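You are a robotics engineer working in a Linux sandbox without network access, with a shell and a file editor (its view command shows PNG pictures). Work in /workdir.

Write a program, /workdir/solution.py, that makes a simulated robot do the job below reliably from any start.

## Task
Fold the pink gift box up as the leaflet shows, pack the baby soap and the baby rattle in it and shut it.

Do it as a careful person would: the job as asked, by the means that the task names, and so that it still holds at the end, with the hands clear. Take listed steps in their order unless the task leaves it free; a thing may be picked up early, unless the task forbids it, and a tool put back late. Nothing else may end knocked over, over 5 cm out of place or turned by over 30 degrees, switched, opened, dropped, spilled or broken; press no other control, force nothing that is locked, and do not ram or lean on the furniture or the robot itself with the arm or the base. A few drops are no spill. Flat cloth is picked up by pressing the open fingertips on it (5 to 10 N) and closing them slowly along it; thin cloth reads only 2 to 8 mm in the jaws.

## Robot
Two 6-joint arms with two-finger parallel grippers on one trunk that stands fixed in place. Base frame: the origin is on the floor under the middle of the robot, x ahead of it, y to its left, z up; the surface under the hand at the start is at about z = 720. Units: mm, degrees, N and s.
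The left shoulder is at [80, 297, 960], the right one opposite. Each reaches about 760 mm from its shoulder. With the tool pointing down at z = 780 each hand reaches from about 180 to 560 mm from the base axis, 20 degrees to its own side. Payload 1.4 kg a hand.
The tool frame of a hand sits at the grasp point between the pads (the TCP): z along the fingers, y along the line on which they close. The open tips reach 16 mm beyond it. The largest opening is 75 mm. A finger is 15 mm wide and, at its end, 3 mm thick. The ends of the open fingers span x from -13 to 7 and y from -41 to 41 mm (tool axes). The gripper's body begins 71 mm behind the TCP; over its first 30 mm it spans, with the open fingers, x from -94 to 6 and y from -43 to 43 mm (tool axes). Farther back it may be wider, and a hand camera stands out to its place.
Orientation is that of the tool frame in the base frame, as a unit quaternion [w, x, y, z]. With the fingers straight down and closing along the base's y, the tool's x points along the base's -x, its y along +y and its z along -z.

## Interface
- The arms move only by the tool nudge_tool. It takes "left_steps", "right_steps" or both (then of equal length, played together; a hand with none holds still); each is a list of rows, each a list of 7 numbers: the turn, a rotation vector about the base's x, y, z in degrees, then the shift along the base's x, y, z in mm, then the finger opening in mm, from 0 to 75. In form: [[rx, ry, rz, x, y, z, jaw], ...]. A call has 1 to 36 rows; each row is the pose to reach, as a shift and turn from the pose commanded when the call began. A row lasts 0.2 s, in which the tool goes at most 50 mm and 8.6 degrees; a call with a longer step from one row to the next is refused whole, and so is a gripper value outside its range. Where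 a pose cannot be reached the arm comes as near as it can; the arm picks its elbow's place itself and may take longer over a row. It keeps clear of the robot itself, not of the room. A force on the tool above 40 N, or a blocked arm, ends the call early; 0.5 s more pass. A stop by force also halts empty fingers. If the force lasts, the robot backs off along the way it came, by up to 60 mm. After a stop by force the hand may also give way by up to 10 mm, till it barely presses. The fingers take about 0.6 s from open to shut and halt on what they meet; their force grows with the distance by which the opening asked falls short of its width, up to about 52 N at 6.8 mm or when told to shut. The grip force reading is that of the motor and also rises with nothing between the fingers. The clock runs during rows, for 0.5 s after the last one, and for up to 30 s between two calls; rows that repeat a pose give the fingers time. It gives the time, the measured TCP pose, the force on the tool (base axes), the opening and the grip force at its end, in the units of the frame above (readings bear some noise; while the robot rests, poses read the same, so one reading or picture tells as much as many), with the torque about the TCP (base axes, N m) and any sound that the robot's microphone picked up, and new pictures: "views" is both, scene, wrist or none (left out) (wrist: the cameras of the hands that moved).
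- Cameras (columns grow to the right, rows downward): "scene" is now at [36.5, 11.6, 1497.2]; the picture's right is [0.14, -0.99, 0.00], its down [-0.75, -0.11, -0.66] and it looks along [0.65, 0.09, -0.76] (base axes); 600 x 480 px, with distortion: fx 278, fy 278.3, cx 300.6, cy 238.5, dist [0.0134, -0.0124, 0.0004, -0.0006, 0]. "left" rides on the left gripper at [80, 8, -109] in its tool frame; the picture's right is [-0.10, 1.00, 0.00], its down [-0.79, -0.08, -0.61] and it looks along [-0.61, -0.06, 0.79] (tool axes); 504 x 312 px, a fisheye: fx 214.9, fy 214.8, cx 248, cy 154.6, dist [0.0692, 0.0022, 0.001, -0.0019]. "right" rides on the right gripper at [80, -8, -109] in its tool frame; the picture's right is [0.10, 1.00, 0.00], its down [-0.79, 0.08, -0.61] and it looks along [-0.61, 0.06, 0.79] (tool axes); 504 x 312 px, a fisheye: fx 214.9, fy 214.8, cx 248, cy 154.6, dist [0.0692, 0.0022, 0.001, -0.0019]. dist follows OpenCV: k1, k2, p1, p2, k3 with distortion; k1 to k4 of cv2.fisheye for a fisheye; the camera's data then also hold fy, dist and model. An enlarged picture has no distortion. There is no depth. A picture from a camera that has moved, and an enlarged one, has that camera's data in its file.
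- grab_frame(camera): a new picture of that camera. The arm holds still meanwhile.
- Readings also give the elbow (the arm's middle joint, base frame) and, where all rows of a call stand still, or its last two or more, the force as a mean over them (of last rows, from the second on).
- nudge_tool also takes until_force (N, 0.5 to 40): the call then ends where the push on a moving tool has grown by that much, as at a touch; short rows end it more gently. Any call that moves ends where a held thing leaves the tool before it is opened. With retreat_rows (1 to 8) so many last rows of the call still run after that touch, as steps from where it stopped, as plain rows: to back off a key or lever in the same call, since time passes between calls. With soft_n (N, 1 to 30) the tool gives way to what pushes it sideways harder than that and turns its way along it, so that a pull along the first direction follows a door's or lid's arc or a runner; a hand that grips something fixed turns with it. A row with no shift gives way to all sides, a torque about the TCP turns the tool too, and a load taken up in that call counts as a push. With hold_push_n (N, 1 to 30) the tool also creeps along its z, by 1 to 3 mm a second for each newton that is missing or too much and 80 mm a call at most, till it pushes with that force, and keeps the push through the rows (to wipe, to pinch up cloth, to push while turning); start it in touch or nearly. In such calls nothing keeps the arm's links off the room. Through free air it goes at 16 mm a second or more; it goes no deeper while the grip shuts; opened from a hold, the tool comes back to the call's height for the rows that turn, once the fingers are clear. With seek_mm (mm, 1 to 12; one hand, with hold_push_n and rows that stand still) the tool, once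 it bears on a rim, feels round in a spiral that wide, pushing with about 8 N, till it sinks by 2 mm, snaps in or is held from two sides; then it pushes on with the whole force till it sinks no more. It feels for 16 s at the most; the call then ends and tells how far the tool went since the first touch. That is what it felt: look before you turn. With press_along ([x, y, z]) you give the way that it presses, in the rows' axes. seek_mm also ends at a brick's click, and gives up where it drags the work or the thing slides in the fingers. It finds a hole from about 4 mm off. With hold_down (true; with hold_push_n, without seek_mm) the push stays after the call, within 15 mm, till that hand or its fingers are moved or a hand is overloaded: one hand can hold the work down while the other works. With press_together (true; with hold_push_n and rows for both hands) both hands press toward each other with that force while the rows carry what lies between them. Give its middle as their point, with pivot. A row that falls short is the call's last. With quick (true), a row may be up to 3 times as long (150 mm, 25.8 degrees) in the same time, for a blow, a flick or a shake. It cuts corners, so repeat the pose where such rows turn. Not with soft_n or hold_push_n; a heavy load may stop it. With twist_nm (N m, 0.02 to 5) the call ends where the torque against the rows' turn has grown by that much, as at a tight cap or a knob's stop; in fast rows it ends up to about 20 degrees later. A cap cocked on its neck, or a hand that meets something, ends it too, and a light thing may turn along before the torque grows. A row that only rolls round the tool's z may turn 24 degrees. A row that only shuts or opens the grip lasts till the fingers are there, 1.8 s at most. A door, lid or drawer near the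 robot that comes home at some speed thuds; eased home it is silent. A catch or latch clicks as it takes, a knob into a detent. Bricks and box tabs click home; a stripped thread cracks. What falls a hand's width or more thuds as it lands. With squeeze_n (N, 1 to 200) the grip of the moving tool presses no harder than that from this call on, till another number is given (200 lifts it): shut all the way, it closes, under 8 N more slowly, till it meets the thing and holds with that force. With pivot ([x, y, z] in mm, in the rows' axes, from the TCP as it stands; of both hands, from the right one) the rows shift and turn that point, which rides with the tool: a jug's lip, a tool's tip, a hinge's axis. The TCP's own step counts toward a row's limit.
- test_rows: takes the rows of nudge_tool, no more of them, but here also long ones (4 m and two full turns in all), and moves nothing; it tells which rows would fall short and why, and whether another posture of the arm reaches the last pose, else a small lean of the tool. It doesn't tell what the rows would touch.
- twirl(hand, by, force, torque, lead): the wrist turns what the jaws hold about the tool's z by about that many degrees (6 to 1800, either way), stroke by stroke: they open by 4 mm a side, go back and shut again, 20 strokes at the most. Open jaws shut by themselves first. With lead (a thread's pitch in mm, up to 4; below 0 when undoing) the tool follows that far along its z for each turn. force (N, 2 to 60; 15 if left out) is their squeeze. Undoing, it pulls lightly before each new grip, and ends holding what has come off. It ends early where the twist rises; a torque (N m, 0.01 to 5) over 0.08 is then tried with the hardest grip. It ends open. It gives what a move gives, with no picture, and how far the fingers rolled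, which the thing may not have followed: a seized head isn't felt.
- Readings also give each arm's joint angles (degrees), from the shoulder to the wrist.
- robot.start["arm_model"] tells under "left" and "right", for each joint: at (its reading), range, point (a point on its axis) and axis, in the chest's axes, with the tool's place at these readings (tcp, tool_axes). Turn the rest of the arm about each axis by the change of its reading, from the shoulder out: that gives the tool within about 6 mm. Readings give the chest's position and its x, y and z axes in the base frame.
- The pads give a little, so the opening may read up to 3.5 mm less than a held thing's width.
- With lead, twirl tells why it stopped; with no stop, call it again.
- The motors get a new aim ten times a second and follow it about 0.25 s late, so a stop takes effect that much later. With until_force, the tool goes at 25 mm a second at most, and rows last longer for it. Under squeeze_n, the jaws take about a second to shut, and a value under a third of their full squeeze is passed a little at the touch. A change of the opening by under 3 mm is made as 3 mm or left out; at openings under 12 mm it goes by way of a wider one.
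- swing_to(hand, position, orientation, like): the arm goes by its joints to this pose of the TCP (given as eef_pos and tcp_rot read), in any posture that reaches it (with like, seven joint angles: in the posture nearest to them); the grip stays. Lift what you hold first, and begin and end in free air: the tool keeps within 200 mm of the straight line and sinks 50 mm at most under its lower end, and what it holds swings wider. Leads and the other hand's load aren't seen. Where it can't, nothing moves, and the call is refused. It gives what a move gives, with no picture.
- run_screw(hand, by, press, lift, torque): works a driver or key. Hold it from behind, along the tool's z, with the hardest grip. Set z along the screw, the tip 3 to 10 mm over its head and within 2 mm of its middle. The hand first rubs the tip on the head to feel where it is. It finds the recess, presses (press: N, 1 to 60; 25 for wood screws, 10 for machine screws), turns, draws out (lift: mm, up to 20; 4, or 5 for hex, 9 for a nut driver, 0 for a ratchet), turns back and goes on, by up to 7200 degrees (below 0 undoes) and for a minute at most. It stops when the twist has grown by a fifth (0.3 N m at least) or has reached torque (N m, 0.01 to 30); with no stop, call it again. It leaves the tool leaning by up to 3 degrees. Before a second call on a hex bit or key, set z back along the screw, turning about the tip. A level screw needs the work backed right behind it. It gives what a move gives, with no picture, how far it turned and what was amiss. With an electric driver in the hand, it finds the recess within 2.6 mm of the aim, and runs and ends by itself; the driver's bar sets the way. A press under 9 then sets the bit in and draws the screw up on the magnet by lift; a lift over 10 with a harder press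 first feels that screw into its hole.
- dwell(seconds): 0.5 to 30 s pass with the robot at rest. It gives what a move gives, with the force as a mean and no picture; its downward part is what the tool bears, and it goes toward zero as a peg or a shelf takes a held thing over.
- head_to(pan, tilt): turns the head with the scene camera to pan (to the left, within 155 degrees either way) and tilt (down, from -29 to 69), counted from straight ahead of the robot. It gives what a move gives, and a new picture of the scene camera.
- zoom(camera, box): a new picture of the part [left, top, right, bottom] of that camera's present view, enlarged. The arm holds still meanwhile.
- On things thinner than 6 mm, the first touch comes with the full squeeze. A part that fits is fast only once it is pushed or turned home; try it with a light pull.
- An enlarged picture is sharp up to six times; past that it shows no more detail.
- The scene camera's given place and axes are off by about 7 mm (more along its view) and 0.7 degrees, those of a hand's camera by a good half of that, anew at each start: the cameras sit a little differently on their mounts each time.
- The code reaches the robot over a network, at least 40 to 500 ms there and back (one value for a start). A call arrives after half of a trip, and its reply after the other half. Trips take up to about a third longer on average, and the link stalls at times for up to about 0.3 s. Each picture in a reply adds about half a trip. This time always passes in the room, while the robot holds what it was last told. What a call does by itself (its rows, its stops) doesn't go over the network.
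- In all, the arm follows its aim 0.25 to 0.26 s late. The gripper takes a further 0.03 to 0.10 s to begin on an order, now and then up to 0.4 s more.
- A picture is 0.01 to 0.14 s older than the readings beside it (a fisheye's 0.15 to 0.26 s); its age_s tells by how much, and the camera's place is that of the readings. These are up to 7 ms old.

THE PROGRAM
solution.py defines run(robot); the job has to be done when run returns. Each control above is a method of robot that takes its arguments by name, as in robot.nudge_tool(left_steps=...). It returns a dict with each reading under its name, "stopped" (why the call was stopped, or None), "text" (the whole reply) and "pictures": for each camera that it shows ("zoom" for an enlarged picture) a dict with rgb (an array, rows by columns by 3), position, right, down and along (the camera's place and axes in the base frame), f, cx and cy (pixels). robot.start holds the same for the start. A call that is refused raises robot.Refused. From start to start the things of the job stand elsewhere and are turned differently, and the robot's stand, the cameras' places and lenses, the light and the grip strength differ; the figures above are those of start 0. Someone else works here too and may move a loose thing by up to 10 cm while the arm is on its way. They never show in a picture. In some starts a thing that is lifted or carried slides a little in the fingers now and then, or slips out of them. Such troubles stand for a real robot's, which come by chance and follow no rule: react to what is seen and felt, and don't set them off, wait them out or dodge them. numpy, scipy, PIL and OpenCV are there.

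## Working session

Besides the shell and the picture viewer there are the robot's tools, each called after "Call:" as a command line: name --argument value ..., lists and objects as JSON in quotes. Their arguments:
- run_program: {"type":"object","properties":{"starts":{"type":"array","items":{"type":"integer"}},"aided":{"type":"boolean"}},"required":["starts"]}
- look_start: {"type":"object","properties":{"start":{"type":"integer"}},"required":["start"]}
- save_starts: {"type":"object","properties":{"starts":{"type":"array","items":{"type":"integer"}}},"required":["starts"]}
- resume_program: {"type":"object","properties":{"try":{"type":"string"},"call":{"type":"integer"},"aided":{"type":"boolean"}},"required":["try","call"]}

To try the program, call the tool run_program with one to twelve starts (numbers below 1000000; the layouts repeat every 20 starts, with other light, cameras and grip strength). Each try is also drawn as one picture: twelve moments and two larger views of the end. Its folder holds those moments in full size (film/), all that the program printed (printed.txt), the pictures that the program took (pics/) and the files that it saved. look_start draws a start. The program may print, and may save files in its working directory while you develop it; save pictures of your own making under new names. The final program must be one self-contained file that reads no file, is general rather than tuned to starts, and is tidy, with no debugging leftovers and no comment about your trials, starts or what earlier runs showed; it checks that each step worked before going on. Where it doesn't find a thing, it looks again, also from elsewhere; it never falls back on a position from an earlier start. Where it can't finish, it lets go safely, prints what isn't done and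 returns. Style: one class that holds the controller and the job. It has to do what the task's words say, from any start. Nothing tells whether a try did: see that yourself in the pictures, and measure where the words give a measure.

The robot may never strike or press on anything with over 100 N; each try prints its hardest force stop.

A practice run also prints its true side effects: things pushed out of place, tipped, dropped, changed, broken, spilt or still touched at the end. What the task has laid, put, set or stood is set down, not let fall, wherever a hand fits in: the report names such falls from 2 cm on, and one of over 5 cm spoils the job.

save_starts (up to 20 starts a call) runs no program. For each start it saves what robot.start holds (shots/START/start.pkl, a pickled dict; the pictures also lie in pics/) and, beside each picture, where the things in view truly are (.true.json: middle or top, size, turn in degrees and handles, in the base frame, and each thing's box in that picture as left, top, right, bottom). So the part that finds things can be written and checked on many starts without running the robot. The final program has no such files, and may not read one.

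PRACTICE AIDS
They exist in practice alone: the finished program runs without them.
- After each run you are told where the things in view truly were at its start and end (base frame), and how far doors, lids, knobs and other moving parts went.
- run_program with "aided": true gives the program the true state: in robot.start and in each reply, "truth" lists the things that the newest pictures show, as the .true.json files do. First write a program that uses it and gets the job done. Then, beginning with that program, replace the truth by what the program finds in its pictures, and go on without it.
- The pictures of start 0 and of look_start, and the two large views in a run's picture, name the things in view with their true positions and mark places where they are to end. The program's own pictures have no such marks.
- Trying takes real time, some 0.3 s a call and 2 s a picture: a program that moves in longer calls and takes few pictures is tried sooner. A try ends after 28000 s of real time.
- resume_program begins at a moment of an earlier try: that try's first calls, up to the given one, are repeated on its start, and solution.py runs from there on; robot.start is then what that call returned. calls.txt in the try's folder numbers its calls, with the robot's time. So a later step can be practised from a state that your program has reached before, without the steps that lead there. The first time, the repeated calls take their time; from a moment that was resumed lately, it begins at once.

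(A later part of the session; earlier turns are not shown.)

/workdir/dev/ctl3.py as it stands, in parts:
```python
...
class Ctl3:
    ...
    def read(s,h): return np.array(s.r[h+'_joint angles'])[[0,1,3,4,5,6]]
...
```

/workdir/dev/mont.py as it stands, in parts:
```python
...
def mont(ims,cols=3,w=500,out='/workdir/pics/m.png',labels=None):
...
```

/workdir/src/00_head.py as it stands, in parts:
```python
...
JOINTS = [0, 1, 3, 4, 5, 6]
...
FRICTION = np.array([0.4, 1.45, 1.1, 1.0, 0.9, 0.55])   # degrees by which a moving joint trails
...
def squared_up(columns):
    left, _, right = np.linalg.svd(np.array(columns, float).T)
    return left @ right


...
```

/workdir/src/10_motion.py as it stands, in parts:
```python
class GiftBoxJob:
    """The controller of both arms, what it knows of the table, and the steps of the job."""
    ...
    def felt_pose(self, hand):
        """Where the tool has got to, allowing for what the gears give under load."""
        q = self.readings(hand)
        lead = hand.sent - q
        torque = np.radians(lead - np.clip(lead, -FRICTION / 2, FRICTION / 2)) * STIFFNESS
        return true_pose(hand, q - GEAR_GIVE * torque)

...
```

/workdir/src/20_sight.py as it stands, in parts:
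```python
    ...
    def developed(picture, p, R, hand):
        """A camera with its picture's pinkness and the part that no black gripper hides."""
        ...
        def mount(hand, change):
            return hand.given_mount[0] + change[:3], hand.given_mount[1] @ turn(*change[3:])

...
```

Call:
run_program --starts '[0,4,8,13,15]' --aided true

```text
start 0: the program ran to its end; ended at 171 s after 108 calls; force stops 0; side effects: none; picture: runs/043_start0/film.png
truly, at the start (base frame, mm): pink gift box middle [429.0, 115.0, 721.0], turned 178.0 degrees; baby soap middle [547.0, 313.0, 729.0], turned 113.0 degrees; pink gift box inside top [429.0, 113.0, 723.0], turned 178.0 degrees; baby rattle middle [533.0, -309.0, 729.0], turned 130.0 degrees; pink gift box inner wall middle [434.0, 268.0, 721.0], turned to -0.0 degrees (shut 90.0, open 0.0); pink gift box wall top middle [433.0, 238.0, 721.0], turned to -0.0 degrees (shut 90.0, open 0.0); pink gift box front wall middle [432.0, 208.0, 721.0], turned to -0.0 degrees (shut 90.0, open 0.0); pink gift box right front ear middle [319.0, 211.0, 721.0], turned to -0.0 degrees (shut 90.0, open 0.0); pink gift box left front ear middle [545.0, 204.0, 721.0], turned to -0.0 degrees (shut 90.0, open 0.0); pink gift box right side middle [316.0, 119.0, 721.0], turned to -0.0 degrees (shut 90.0, open 0.0); pink gift box left side middle [542.0, 112.0, 721.0], turned to -0.0 degrees (shut 90.0, open 0.0); pink gift box back wall middle [426.0, 22.0, 721.0], turned to -0.0 degrees (shut 90.0, open 0.0); pink gift box right back ear middle [313.0, 26.0, 721.0], turned to 0.0 degrees (shut 90.0, open 0.0); pink gift box left back ear middle [539.0, 19.0, 721.0], turned to 0.0 degrees (shut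 90.0, open 0.0); pink gift box lid middle [423.0, -66.0, 721.0], turned to -0.0 degrees (shut 90.0, open 0.0); pink gift box right lid wing middle [321.0, -66.0, 721.0], turned to 0.0 degrees (shut 90.0, open 0.0)
truly, at the end (base frame, mm): pink gift box middle [429.0, 115.0, 721.0], turned 178.0 degrees; baby soap middle [547.0, 313.0, 729.0], turned 113.0 degrees; pink gift box inside top [429.0, 113.0, 723.0], turned 178.0 degrees; baby rattle middle [533.0, -309.0, 729.0], turned 130.0 degrees; pink gift box right front ear middle [319.0, 211.0, 721.0], turned to -0.0 degrees (shut 90.0, open 0.0); pink gift box inner wall middle [434.0, 268.0, 721.0], turned to -0.0 degrees (shut 90.0, open 0.0); pink gift box wall top middle [433.0, 238.0, 721.0], turned to -0.0 degrees (shut 90.0, open 0.0); pink gift box front wall middle [432.0, 208.0, 721.0], turned to -0.0 degrees (shut 90.0, open 0.0); pink gift box right side middle [316.0, 119.0, 721.0], turned to -0.0 degrees (shut 90.0, open 0.0); pink gift box lid flap middle [420.0, -149.0, 721.0], turned to 0.0 degrees (shut 90.0, open 0.0); pink gift box left front ear middle [545.0, 204.0, 721.0], turned to -0.0 degrees (shut 90.0, open 0.0); pink gift box right lid wing middle [321.0, -66.0, 721.0], turned to 0.0 degrees (shut 90.0, open 0.0); pink gift box lid middle [423.0, -66.0, 721.0], turned to -0.0 degrees (shut 90.0, open 0.0); screwdriver middle [680.0, -419.0, 731.0], turned 84.0 degrees; pink gift box right back ear middle [313.0, 26.0, 721.0], turned to 0.0 degrees (shut 90.0, open 0.0); pink gift box left side middle [542.0, 112.0, 721.0], turned to -0.0 degrees (shut 90.0, open 0.0)
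truly, parts that move: pink gift box inner wall turns from 90 (shut) to 0 (open) degrees: -0 at the start, -0 to -0 on the way, -0 at the end; pink gift box wall top turns from 90 (shut) to 0 (open) degrees: -0 at the start, -0 to -0 on the way, -0 at the end; pink gift box front wall turns from 90 (shut) to 0 (open) degrees: -0 at the start, -0 to -0 on the way, -0 at the end; pink gift box right front ear turns from 90 (shut) to 0 (open) degrees: -0 at the start, -0 to -0 on the way, -0 at the end; pink gift box left front ear turns from 90 (shut) to 0 (open) degrees: -0 at the start, -0 to -0 on the way, -0 at the end; pink gift box right side turns from 90 (shut) to 0 (open) degrees: -0 at the start, -0 to -0 on the way, -0 at the end; pink gift box left side turns from 90 (shut) to 0 (open) degrees: -0 at the start, -0 to -0 on the way, -0 at the end; pink gift box back wall turns from 90 (shut) to 0 (open) degrees: -0 at the start, -0 to -0 on the way, -0 at the end
place [430.5 114.3 178.6] [429. 115. 178.] t 148.2
left [-0.1 -0.9  0.2 -0.4  0.2  0.4] [ 5.5  0.4 -0.8] [-0.5 -0.2 -0.2]
right [ 1.  -0.9  0.6 -1.8  2.4  0.2] [ 4.5 -1.1 -2. ] [0.2 0.1 0.2]

start 4: the program ran to its end; ended at 178 s after 108 calls; force stops 0; side effects: none; picture: runs/043_start4/film.png
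truly, at the start (base frame, mm): pink gift box middle [277.0, -57.0, 721.0], turned 143.0 degrees; baby soap middle [494.0, 169.0, 729.0], turned 52.0 degrees; pink gift box inside top [276.0, -58.0, 723.0], turned 143.0 degrees; baby rattle middle [413.0, -407.0, 729.0], turned 72.0 degrees; right pink door handle screw middle [441.0, 633.0, 884.0], turned to 0.0 degrees (shut 0.0, open 720.0); right pink door pivot pin middle [408.0, 650.0, 866.0], slid to -0.0 (shut 0.0, open 8.0); pink gift box left back ear middle [312.0, -199.0, 721.0], turned to 0.0 degrees (shut 90.0, open 0.0); pink gift box left lid wing middle [248.0, -265.0, 721.0], turned to 0.0 degrees (shut 90.0, open 0.0); screwdriver middle [618.0, 401.0, 733.0], turned 42.0 degrees; pink gift box left side middle [368.0, -125.0, 721.0], turned to -0.0 degrees (shut 90.0, open 0.0); loose right pink cabinet door middle [592.0, 677.0, 855.0], turned 132.0 degrees; pink gift box back wall middle [221.0, -132.0, 721.0], turned to -0.0 degrees (shut 90.0, open 0.0); pink gift box lid middle [168.0, -202.0, 721.0], turned to -0.0 degrees (shut 90.0, open 0.0); gift box leaflet middle [626.0, -252.0, 853.0], turned -98.0 degrees; pink gift box lid flap middle [118.0, -269.0, 721.0], turned to 0.0 degrees (shut 90.0, open 0.0); pink gift box left front ear middle [423.0, -51.0, 721.0], turned to -0.0 degrees (shut 90.0, open 0.0)
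truly, at the end (base frame, mm): pink gift box middle [277.0, -57.0, 721.0], turned 143.0 degrees; baby soap middle [494.0, 169.0, 729.0], turned 52.0 degrees; pink gift box inside top [276.0, -58.0, 723.0], turned 143.0 degrees; baby rattle middle [413.0, -407.0, 729.0], turned 72.0 degrees; pink gift box left lid wing middle [248.0, -265.0, 721.0], turned to 0.0 degrees (shut 90.0, open 0.0); pink gift box left back ear middle [312.0, -199.0, 721.0], turned to 0.0 degrees (shut 90.0, open 0.0); pink gift box lid flap middle [118.0, -269.0, 721.0], turned to 0.0 degrees (shut 90.0, open 0.0); pink gift box lid middle [168.0, -202.0, 721.0], turned to -0.0 degrees (shut 90.0, open 0.0); screwdriver middle [580.0, -518.0, 731.0], turned 84.0 degrees; left teal door pivot pin middle [554.0, 497.0, 733.0], slid to -0.0 (shut 0.0, open 8.0); pink gift box back wall middle [221.0, -132.0, 721.0], turned to -0.0 degrees (shut 90.0, open 0.0); pink gift box left side middle [368.0, -125.0, 721.0], turned to -0.0 degrees (shut 90.0, open 0.0); screwdriver middle [618.0, 401.0, 733.0], turned 42.0 degrees; left pink door pivot pin middle [597.0, 527.0, 785.0], slid to -0.0 (shut 0.0, open 8.0); pink gift box right front ear middle [242.0, 85.0, 721.0], turned to -0.0 degrees (shut 90.0, open 0.0); gift box leaflet middle [626.0, -252.0, 853.0], turned -98.0 degrees
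truly, parts that move: right pink door handle screw turns from 0 (shut) to 720 (open) degrees: 0 at the start, 0 to 0 on the way, 0 at the end; right pink door pivot pin slides from 0 (shut) to 8 (open) mm: -0 at the start, -0 to -0 on the way, -0 at the end; pink gift box left back ear turns from 90 (shut) to 0 (open) degrees: 0 at the start, 0 to 0 on the way, 0 at the end; pink gift box left lid wing turns from 90 (shut) to 0 (open) degrees: 0 at the start, 0 to 0 on the way, 0 at the end; pink gift box left side turns from 90 (shut) to 0 (open) degrees: -0 at the start, -0 to -0 on the way, -0 at the end; pink gift box back wall turns from 90 (shut) to 0 (open) degrees: -0 at the start, -0 to -0 on the way, -0 at the end; pink gift box lid turns from 90 (shut) to 0 (open) degrees: -0 at the start, -0 to -0 on the way, -0 at the end; pink gift box lid flap turns from 90 (shut) to 0 (open) degrees: 0 at the start, 0 to 0 on the way, 0 at the end
place [267.7 -53.6 143.9] [277. -57. 143.] t 160.2
left [-1.1 -0.3  0.2  2.8 -0.3  1.6] [10.5  5.3 -6.8] [0.2 0.6 0.1]
right [ 0.5 -0.7  0.6  0.6 -0.7 -1.2] [-3.2 -0.6  6. ] [0.1 0.1 0. ]

start 8: the program ran to its end; ended at 191 s after 108 calls; force stops 0; side effects: none; picture: runs/043_start8/film.png
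truly, at the start (base frame, mm): pink gift box middle [301.0, 37.0, 721.0], turned 159.0 degrees; baby soap middle [496.0, 259.0, 729.0], turned 179.0 degrees; pink gift box inside top [300.0, 36.0, 723.0], turned 159.0 degrees; baby rattle middle [519.0, -275.0, 729.0], turned 177.0 degrees; pink gift box inner wall middle [355.0, 180.0, 721.0], turned to 0.0 degrees (shut 90.0, open 0.0); pink gift box wall top middle [345.0, 152.0, 721.0], turned to -0.0 degrees (shut 90.0, open 0.0); pink gift box front wall middle [334.0, 124.0, 721.0], turned to -0.0 degrees (shut 90.0, open 0.0); pink gift box left front ear middle [440.0, 83.0, 721.0], turned to -0.0 degrees (shut 90.0, open 0.0); pink gift box right front ear middle [228.0, 164.0, 721.0], turned to -0.0 degrees (shut 90.0, open 0.0); pink gift box left side middle [407.0, -3.0, 721.0], turned to -0.0 degrees (shut 90.0, open 0.0); pink gift box right side middle [195.0, 77.0, 721.0], turned to -0.0 degrees (shut 90.0, open 0.0); pink gift box lid flap middle [207.0, -210.0, 721.0], turned to 0.0 degrees (shut 90.0, open 0.0); screwdriver middle [580.0, -419.0, 731.0], turned 84.0 degrees; pink gift box back wall middle [268.0, -50.0, 721.0], turned to -0.0 degrees (shut 90.0, open 0.0); pink gift box left back ear middle [374.0, -90.0, 721.0], turned to 0.0 degrees (shut 90.0, open 0.0); pink gift box left lid wing middle [330.0, -171.0, 721.0], turned to 0.0 degrees (shut 90.0, open 0.0)
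truly, at the end (base frame, mm): pink gift box middle [301.0, 37.0, 721.0], turned 159.0 degrees; baby soap middle [496.0, 259.0, 729.0], turned 179.0 degrees; pink gift box inside top [300.0, 36.0, 723.0], turned 159.0 degrees; baby rattle middle [519.0, -275.0, 729.0], turned 177.0 degrees; pink gift box lid flap middle [207.0, -210.0, 721.0], turned to 0.0 degrees (shut 90.0, open 0.0); pink gift box inner wall middle [355.0, 180.0, 721.0], turned to 0.0 degrees (shut 90.0, open 0.0); pink gift box left lid wing middle [330.0, -171.0, 721.0], turned to 0.0 degrees (shut 90.0, open 0.0); pink gift box right front ear middle [228.0, 164.0, 721.0], turned to -0.0 degrees (shut 90.0, open 0.0); pink gift box wall top middle [345.0, 152.0, 721.0], turned to -0.0 degrees (shut 90.0, open 0.0); screwdriver middle [580.0, -419.0, 731.0], turned 84.0 degrees; pink gift box lid middle [236.0, -132.0, 721.0], turned to -0.0 degrees (shut 90.0, open 0.0); pink gift box front wall middle [334.0, 124.0, 721.0], turned to -0.0 degrees (shut 90.0, open 0.0); pink gift box left back ear middle [374.0, -90.0, 721.0], turned to 0.0 degrees (shut 90.0, open 0.0); pink gift box right side middle [195.0, 77.0, 721.0], turned to -0.0 degrees (shut 90.0, open 0.0); pink gift box right lid wing middle [140.0, -99.0, 721.0], turned to 0.0 degrees (shut 90.0, open 0.0); pink gift box left front ear middle [440.0, 83.0, 721.0], turned to -0.0 degrees (shut 90.0, open 0.0)
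truly, parts that move: pink gift box inner wall turns from 90 (shut) to 0 (open) degrees: 0 at the start, 0 to 0 on the way, 0 at the end; pink gift box wall top turns from 90 (shut) to 0 (open) degrees: -0 at the start, -0 to -0 on the way, -0 at the end; pink gift box front wall turns from 90 (shut) to 0 (open) degrees: -0 at the start, -0 to -0 on the way, -0 at the end; pink gift box left front ear turns from 90 (shut) to 0 (open) degrees: -0 at the start, -0 to -0 on the way, -0 at the end; pink gift box right front ear turns from 90 (shut) to 0 (open) degrees: -0 at the start, -0 to -0 on the way, -0 at the end; pink gift box left side turns from 90 (shut) to 0 (open) degrees: -0 at the start, -0 to -0 on the way, -0 at the end; pink gift box right side turns from 90 (shut) to 0 (open) degrees: -0 at the start, -0 to -0 on the way, -0 at the end; pink gift box lid flap turns from 90 (shut) to 0 (open) degrees: 0 at the start, 0 to 0 on the way, 0 at the end
place [304.4  37.9 159.3] [301.  37. 159.] t 168.5
left [-0.7 -0.9  0.7 -1.1 -0.7  1.6] [-2.8  0.1  6.6] [0.1 0.2 0.1]
right [-0.5 -0.4  0.1 -1.1 -1.6 -0.3] [ 2.8  4.  -8.1] [ 0.2 -0.  -0.2]

start 13: the program ran to its end; ended at 180 s after 108 calls; force stops 0; side effects: none; picture: runs/043_start13/film.png
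truly, at the start (base frame, mm): pink gift box middle [467.0, -39.0, 721.0], turned 151.0 degrees; baby soap middle [633.0, 181.0, 729.0], turned 73.0 degrees; pink gift box inside top [466.0, -40.0, 723.0], turned 151.0 degrees; baby rattle middle [644.0, -381.0, 729.0], turned 114.0 degrees; pink gift box lid flap middle [339.0, -271.0, 721.0], turned to 0.0 degrees (shut 90.0, open 0.0); pink gift box lid middle [380.0, -198.0, 721.0], turned to -0.0 degrees (shut 90.0, open 0.0); pink gift box left lid wing middle [467.0, -249.0, 721.0], turned to 0.0 degrees (shut 90.0, open 0.0); pink gift box right lid wing middle [289.0, -151.0, 721.0], turned to 0.0 degrees (shut 90.0, open 0.0); loose right pink cabinet door middle [742.0, 677.0, 855.0], turned 132.0 degrees; screwdriver middle [768.0, 401.0, 733.0], turned 42.0 degrees
truly, at the end (base frame, mm): pink gift box middle [467.0, -39.0, 721.0], turned 151.0 degrees; baby soap middle [597.0, 247.0, 729.0], turned 73.0 degrees; pink gift box inside top [466.0, -40.0, 723.0], turned 151.0 degrees; baby rattle middle [644.0, -381.0, 729.0], turned 114.0 degrees; pink gift box lid flap middle [339.0, -271.0, 721.0], turned to 0.0 degrees (shut 90.0, open 0.0); pink gift box lid middle [380.0, -198.0, 721.0], turned to -0.0 degrees (shut 90.0, open 0.0); pink gift box left lid wing middle [467.0, -249.0, 721.0], turned to 0.0 degrees (shut 90.0, open 0.0); pink gift box right lid wing middle [289.0, -151.0, 721.0], turned to 0.0 degrees (shut 90.0, open 0.0); pink gift box back wall middle [422.0, -120.0, 721.0], turned to -0.0 degrees (shut 90.0, open 0.0); pink gift box right front ear middle [412.0, 97.0, 721.0], turned to -0.0 degrees (shut 90.0, open 0.0); pink gift box left back ear middle [521.0, -174.0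, 721.0], turned to 0.0 degrees (shut 90.0, open 0.0); pink gift box right back ear middle [323.0, -65.0, 721.0], turned to 0.0 degrees (shut 90.0, open 0.0); pink gift box right side middle [367.0, 16.0, 721.0], turned to -0.0 degrees (shut 90.0, open 0.0); pink gift box inner wall middle [540.0, 95.0, 721.0], turned to -0.0 degrees (shut 90.0, open 0.0); pink gift box wall top middle [526.0, 69.0, 721.0], turned to -0.0 degrees (shut 90.0, open 0.0); pink gift box front wall middle [511.0, 43.0, 721.0], turned to -0.0 degrees (shut 90.0, open 0.0)
truly, parts that move: pink gift box lid flap turns from 90 (shut) to 0 (open) degrees: 0 at the start, 0 to 0 on the way, 0 at the end; pink gift box lid turns from 90 (shut) to 0 (open) degrees: -0 at the start, -0 to -0 on the way, -0 at the end; pink gift box left lid wing turns from 90 (shut) to 0 (open) degrees: 0 at the start, 0 to 0 on the way, 0 at the end; pink gift box right lid wing turns from 90 (shut) to 0 (open) degrees: 0 at the start, 0 to 0 on the way, 0 at the end; pink gift box right front ear turns from 90 (shut) to 0 (open) degrees: -0 at the start, -0 to -0 on the way, -0 at the end; pink gift box right side turns from 90 (shut) to 0 (open) degrees: -0 at the start, -0 to -0 on the way, -0 at the end; pink gift box inner wall turns from 90 (shut) to 0 (open) degrees: -0 at the start, -0 to -0 on the way, -0 at the end; pink gift box wall top turns from 90 (shut) to 0 (open) degrees: -0 at the start, -0 to -0 on the way, -0 at the end
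place [474.6 -34.  151.8] [467. -39. 151.] t 158.1
left [-0.7 -0.8  0.2 -1.3 -0.1 -1.9] [-0.6 -2.  -6.3] [-0.7 -0.1  0.1]
right [-0.2 -0.5  0.1 -2.5 -2.2 -2.3] [-2.6 -0.1 -1.2] [-0.7  0.  -0.1]

start 15: the program ran to its end; ended at 211 s after 108 calls; force stops 0; side effects: none; picture: runs/043_start15/film.png
truly, at the start (base frame, mm): pink gift box middle [365.0, 31.0, 721.0], turned -155.0 degrees; baby soap middle [562.0, 244.0, 729.0], turned -156.0 degrees; pink gift box inside top [365.0, 30.0, 723.0], turned -155.0 degrees; baby rattle middle [603.0, -325.0, 729.0], turned 7.0 degrees; right pink door pivot pin middle [508.0, 749.0, 866.0], slid to -0.0 (shut 0.0, open 8.0); pink gift box inner wall middle [299.0, 169.0, 721.0], turned to -0.0 degrees (shut 90.0, open 0.0); pink gift box right lid wing middle [352.0, -179.0, 721.0], turned to 0.0 degrees (shut 90.0, open 0.0); cabinet top panel middle [334.0, -765.0, 740.0], turned -94.0 degrees; pink gift box left front ear middle [427.0, 164.0, 721.0], turned to -0.0 degrees (shut 90.0, open 0.0); screwdriver middle [718.0, 501.0, 733.0], turned 42.0 degrees; pink gift box wall top middle [312.0, 143.0, 721.0], turned to -0.0 degrees (shut 90.0, open 0.0); pink gift box lid flap middle [479.0, -208.0, 721.0], turned to 0.0 degrees (shut 90.0, open 0.0); loose right pink cabinet door middle [692.0, 777.0, 855.0], turned 132.0 degrees; pink gift box front wall middle [325.0, 116.0, 721.0], turned to -0.0 degrees (shut 90.0, open 0.0)
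truly, at the end (base frame, mm): pink gift box middle [365.0, 31.0, 721.0], turned -155.0 degrees; baby soap middle [562.0, 244.0, 729.0], turned -156.0 degrees; pink gift box inside top [365.0, 30.0, 723.0], turned -155.0 degrees; baby rattle middle [603.0, -325.0, 729.0], turned 7.0 degrees; pink gift box inner wall middle [299.0, 169.0, 721.0], turned to -0.0 degrees (shut 90.0, open 0.0); pink gift box right lid wing middle [352.0, -179.0, 721.0], turned to 0.0 degrees (shut 90.0, open 0.0); pink gift box wall top middle [312.0, 143.0, 721.0], turned to -0.0 degrees (shut 90.0, open 0.0); pink gift box left front ear middle [427.0, 164.0, 721.0], turned to -0.0 degrees (shut 90.0, open 0.0); pink gift box lid flap middle [479.0, -208.0, 721.0], turned to 0.0 degrees (shut 90.0, open 0.0); pink gift box front wall middle [325.0, 116.0, 721.0], turned to -0.0 degrees (shut 90.0, open 0.0); pink gift box right back ear middle [303.0, -101.0, 721.0], turned to 0.0 degrees (shut 90.0, open 0.0); pink gift box lid middle [443.0, -132.0, 721.0], turned to -0.0 degrees (shut 90.0, open 0.0); pink gift box right front ear middle [223.0, 66.0, 721.0], turned to -0.0 degrees (shut 90.0, open 0.0); screwdriver middle [680.0, -419.0, 731.0], turned 84.0 degrees; pink gift box left side middle [467.0, 80.0, 721.0], turned to -0.0 degrees (shut 90.0, open 0.0); pink gift box back wall middle [405.0, -53.0, 721.0], turned to -0.0 degrees (shut 90.0, open 0.0)
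truly, parts that move: right pink door pivot pin slides from 0 (shut) to 8 (open) mm: -0 at the start, -0 to -0 on the way, -0 at the end; pink gift box inner wall turns from 90 (shut) to 0 (open) degrees: -0 at the start, -0 to -0 on the way, -0 at the end; pink gift box right lid wing turns from 90 (shut) to 0 (open) degrees: 0 at the start, 0 to 0 on the way, 0 at the end; pink gift box left front ear turns from 90 (shut) to 0 (open) degrees: -0 at the start, -0 to -0 on the way, -0 at the end; pink gift box wall top turns from 90 (shut) to 0 (open) degrees: -0 at the start, -0 to -0 on the way, -0 at the end; pink gift box lid flap turns from 90 (shut) to 0 (open) degrees: 0 at the start, 0 to 0 on the way, 0 at the end; pink gift box front wall turns from 90 (shut) to 0 (open) degrees: -0 at the start, -0 to -0 on the way, -0 at the end; pink gift box right front ear turns from 90 (shut) to 0 (open) degrees: -0 at the start, -0 to -0 on the way, -0 at the end
place [350.5  34.5 206.2] [ 365.   31. -155.] t 182.3
left [-0.5 -0.5  0.7  3.1  0.5 -0.3] [3.4 1.5 5.6] [-0.1  0.2  0.1]
right [ 0.9 -0.3 -0.1  2.4 -0.1 -2.7] [ 3.2 -2.5  3.3] [0.1 0.1 0.1]
```

```bash
cd /workdir; cat > dev/off.py <<'EOF'
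# offline helpers: load(run dir) -> rec with rgb attached
import pickle,glob,os,sys,numpy as np,cv2
sys.path.insert(0,'/workdir/dev'); from mont import mont
np.set_printoptions(precision=2,suppress=True,linewidth=190)
def source(*extra):
    return ''.join(open(f).read() for f in sorted(glob.glob('/workdir/src/*.py'))+list(extra))
exec(compile(source(),'src','exec'))
def load(d):
    D=pickle.load(open(d+'/rec.pkl','rb')); F=sorted(glob.glob(d+'/pics/*.png'),key=lambda f:int(os.path.basename(f).split('_')[0]))
    P=[(e,k) for e in D['log'] for k in e['reply']['pictures']]; F=F[len(F)-len(P):]
    for (e,k),f in zip(P,F):
        assert f.endswith(k+'.png'),(f,k); e['reply']['pictures'][k]['file']=f
    return D
def pic(e):
    p=dict(list(e['reply']['pictures'].values())[0]); p['rgb']=cv2.imread(p['file'])[...,::-1].copy(); return p
class Stub:
    Refused=KeyError
    def __init__(s,start): s.start=start
def restore(s,st):
    import copy; st=copy.deepcopy(st)
    for k,v in st.items():
        if k=='hands':
            for h,d in zip(s.hands,v): vars(h).update(d)
        elif k=='overview': s.overview=SimpleNamespace(**v,pink=np.zeros((480,600)))
        else: setattr(s,k,v)
    return s
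def jobof(D,st=None): return restore(GiftBoxJob(Stub(D['start'])),st or D['end'])
def camof(s,D,i):
    e=D['log'][i]; p=pic(e); name=e['kw'].get('camera','scene'); hand={'left':s.left,'right':s.right}.get(name)
    s.reply=[x for x in D['log'][:i+1] if 'left_opening' in x['reply']][-1]['reply']
    if hand:
        hand.sent=e['state']['hands'][hand.side<0]['sent']; P,R=s.felt_pose(hand); P,R=P+R@hand.mount[0],R@hand.mount[1]
    else: P,R=p['position']+s.head_shift,s.head_turn@squared_up([p[k] for k in('right','down','along')])
    return s.developed(p,P,R,hand)
EOF
cat > dev/t15.py <<'EOF'
exec(open('dev/off.py').read())
ims=[]
for d in sorted(glob.glob('runs/043*')):
    D=load(d); s=jobof(D); print(d,[len(v) for v in D['views']])
    for k,h in enumerate(s.hands):
        A=[];prev=None
        for e in D['log']:
            if e['call']=='dwell' and 'calibrate' in e['where'] and 'calibrate_scene' not in e['where']:
                H=e['state']['hands'][k]; q=np.array(e['reply'][h.name+'_joint angles'])[JOINTS]
                if prev is None or abs(H['q']-prev).max()>1: A.append(np.r_[H['sent']-q,H['lag']/FRICTION,q-H['q']])
                prev=H['q']
        A=np.array(A)[1:]
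        c=np.array([np.polyfit(A[:,6+j],A[:,j],1) for j in range(6)]); res=A[:,:6]-A[:,6:12]*c[:,0]-c[:,1]
        print(' ',h.name,'fric',c[:,0],'bias',c[:,1],'sd',res.std(0))
    for i,e in enumerate(D['log']):
        if e['call']=='zoom' and e['kw']['camera']!='scene' and len([1 for x in D['log'][:i] if x['call']=='zoom' and x['kw']['camera']==e['kw']['camera']]) in (0,2): ims.append(pic(e)['rgb'][...,::-1])
print(ims[0].shape); mont(ims,4,400)
EOF
python3 dev/t15.py
```

```text
runs/043_start0 [11, 11]
  left fric [0.24 1.3  0.91 0.7  0.89 0.62] bias [-0.05 -0.02 -0.22  0.02 -0.08  0.03] sd [0.1  0.15 0.13 0.28 0.2  0.11]
  right fric [0.32 1.24 0.85 0.82 0.68 0.5 ] bias [-0.05 -0.08 -0.12 -0.04  0.09  0.05] sd [0.09 0.16 0.23 0.31 0.41 0.16]
runs/043_start13 [11, 11]
  left fric [0.36 1.22 0.83 0.71 0.74 0.56] bias [ 0.07 -0.01 -0.31 -0.02  0.01  0.1 ] sd [0.13 0.25 0.22 0.17 0.16 0.18]
  right fric [0.31 1.3  0.93 0.79 0.76 0.69] bias [-0.04 -0.05 -0.21 -0.05  0.11 -0.02] sd [0.16 0.28 0.37 0.32 0.33 0.19]
runs/043_start15 [11, 11]
  left fric [0.36 1.31 0.82 0.61 0.66 0.67] bias [-0.03 -0.02 -0.14 -0.07 -0.05  0.06] sd [0.09 0.24 0.13 0.11 0.15 0.14]
  right fric [0.18 1.21 0.7  0.44 0.75 0.53] bias [-0.04 -0.08 -0.17  0.    0.02 -0.02] sd [0.12 0.18 0.17 0.13 0.34 0.06]
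runs/043_start4 [11, 11]
  left fric [0.39 1.26 0.63 0.47 0.79 0.63] bias [ 0.05 -0.08 -0.01 -0.09 -0.    0.06] sd [0.09 0.12 0.28 0.25 0.24 0.12]
  right fric [0.34 1.32 0.98 0.93 0.67 0.65] bias [-0.01 -0.06 -0.26  0.03 -0.04  0.09] sd [0.1  0.24 0.3  0.18 0.19 0.1 ]
runs/043_start8 [11, 11]
  left fric [0.25 1.27 0.87 0.59 0.72 0.53] bias [-0.02 -0.05 -0.18 -0.08 -0.05  0.01] sd [0.1  0.17 0.13 0.18 0.17 0.13]
  right fric [0.39 1.27 0.95 0.79 0.64 0.56] bias [-0.01 -0.07 -0.1  -0.14  0.02  0.1 ] sd [0.06 0.23 0.2  0.25 0.35 0.12]
(504, 504, 3)
```

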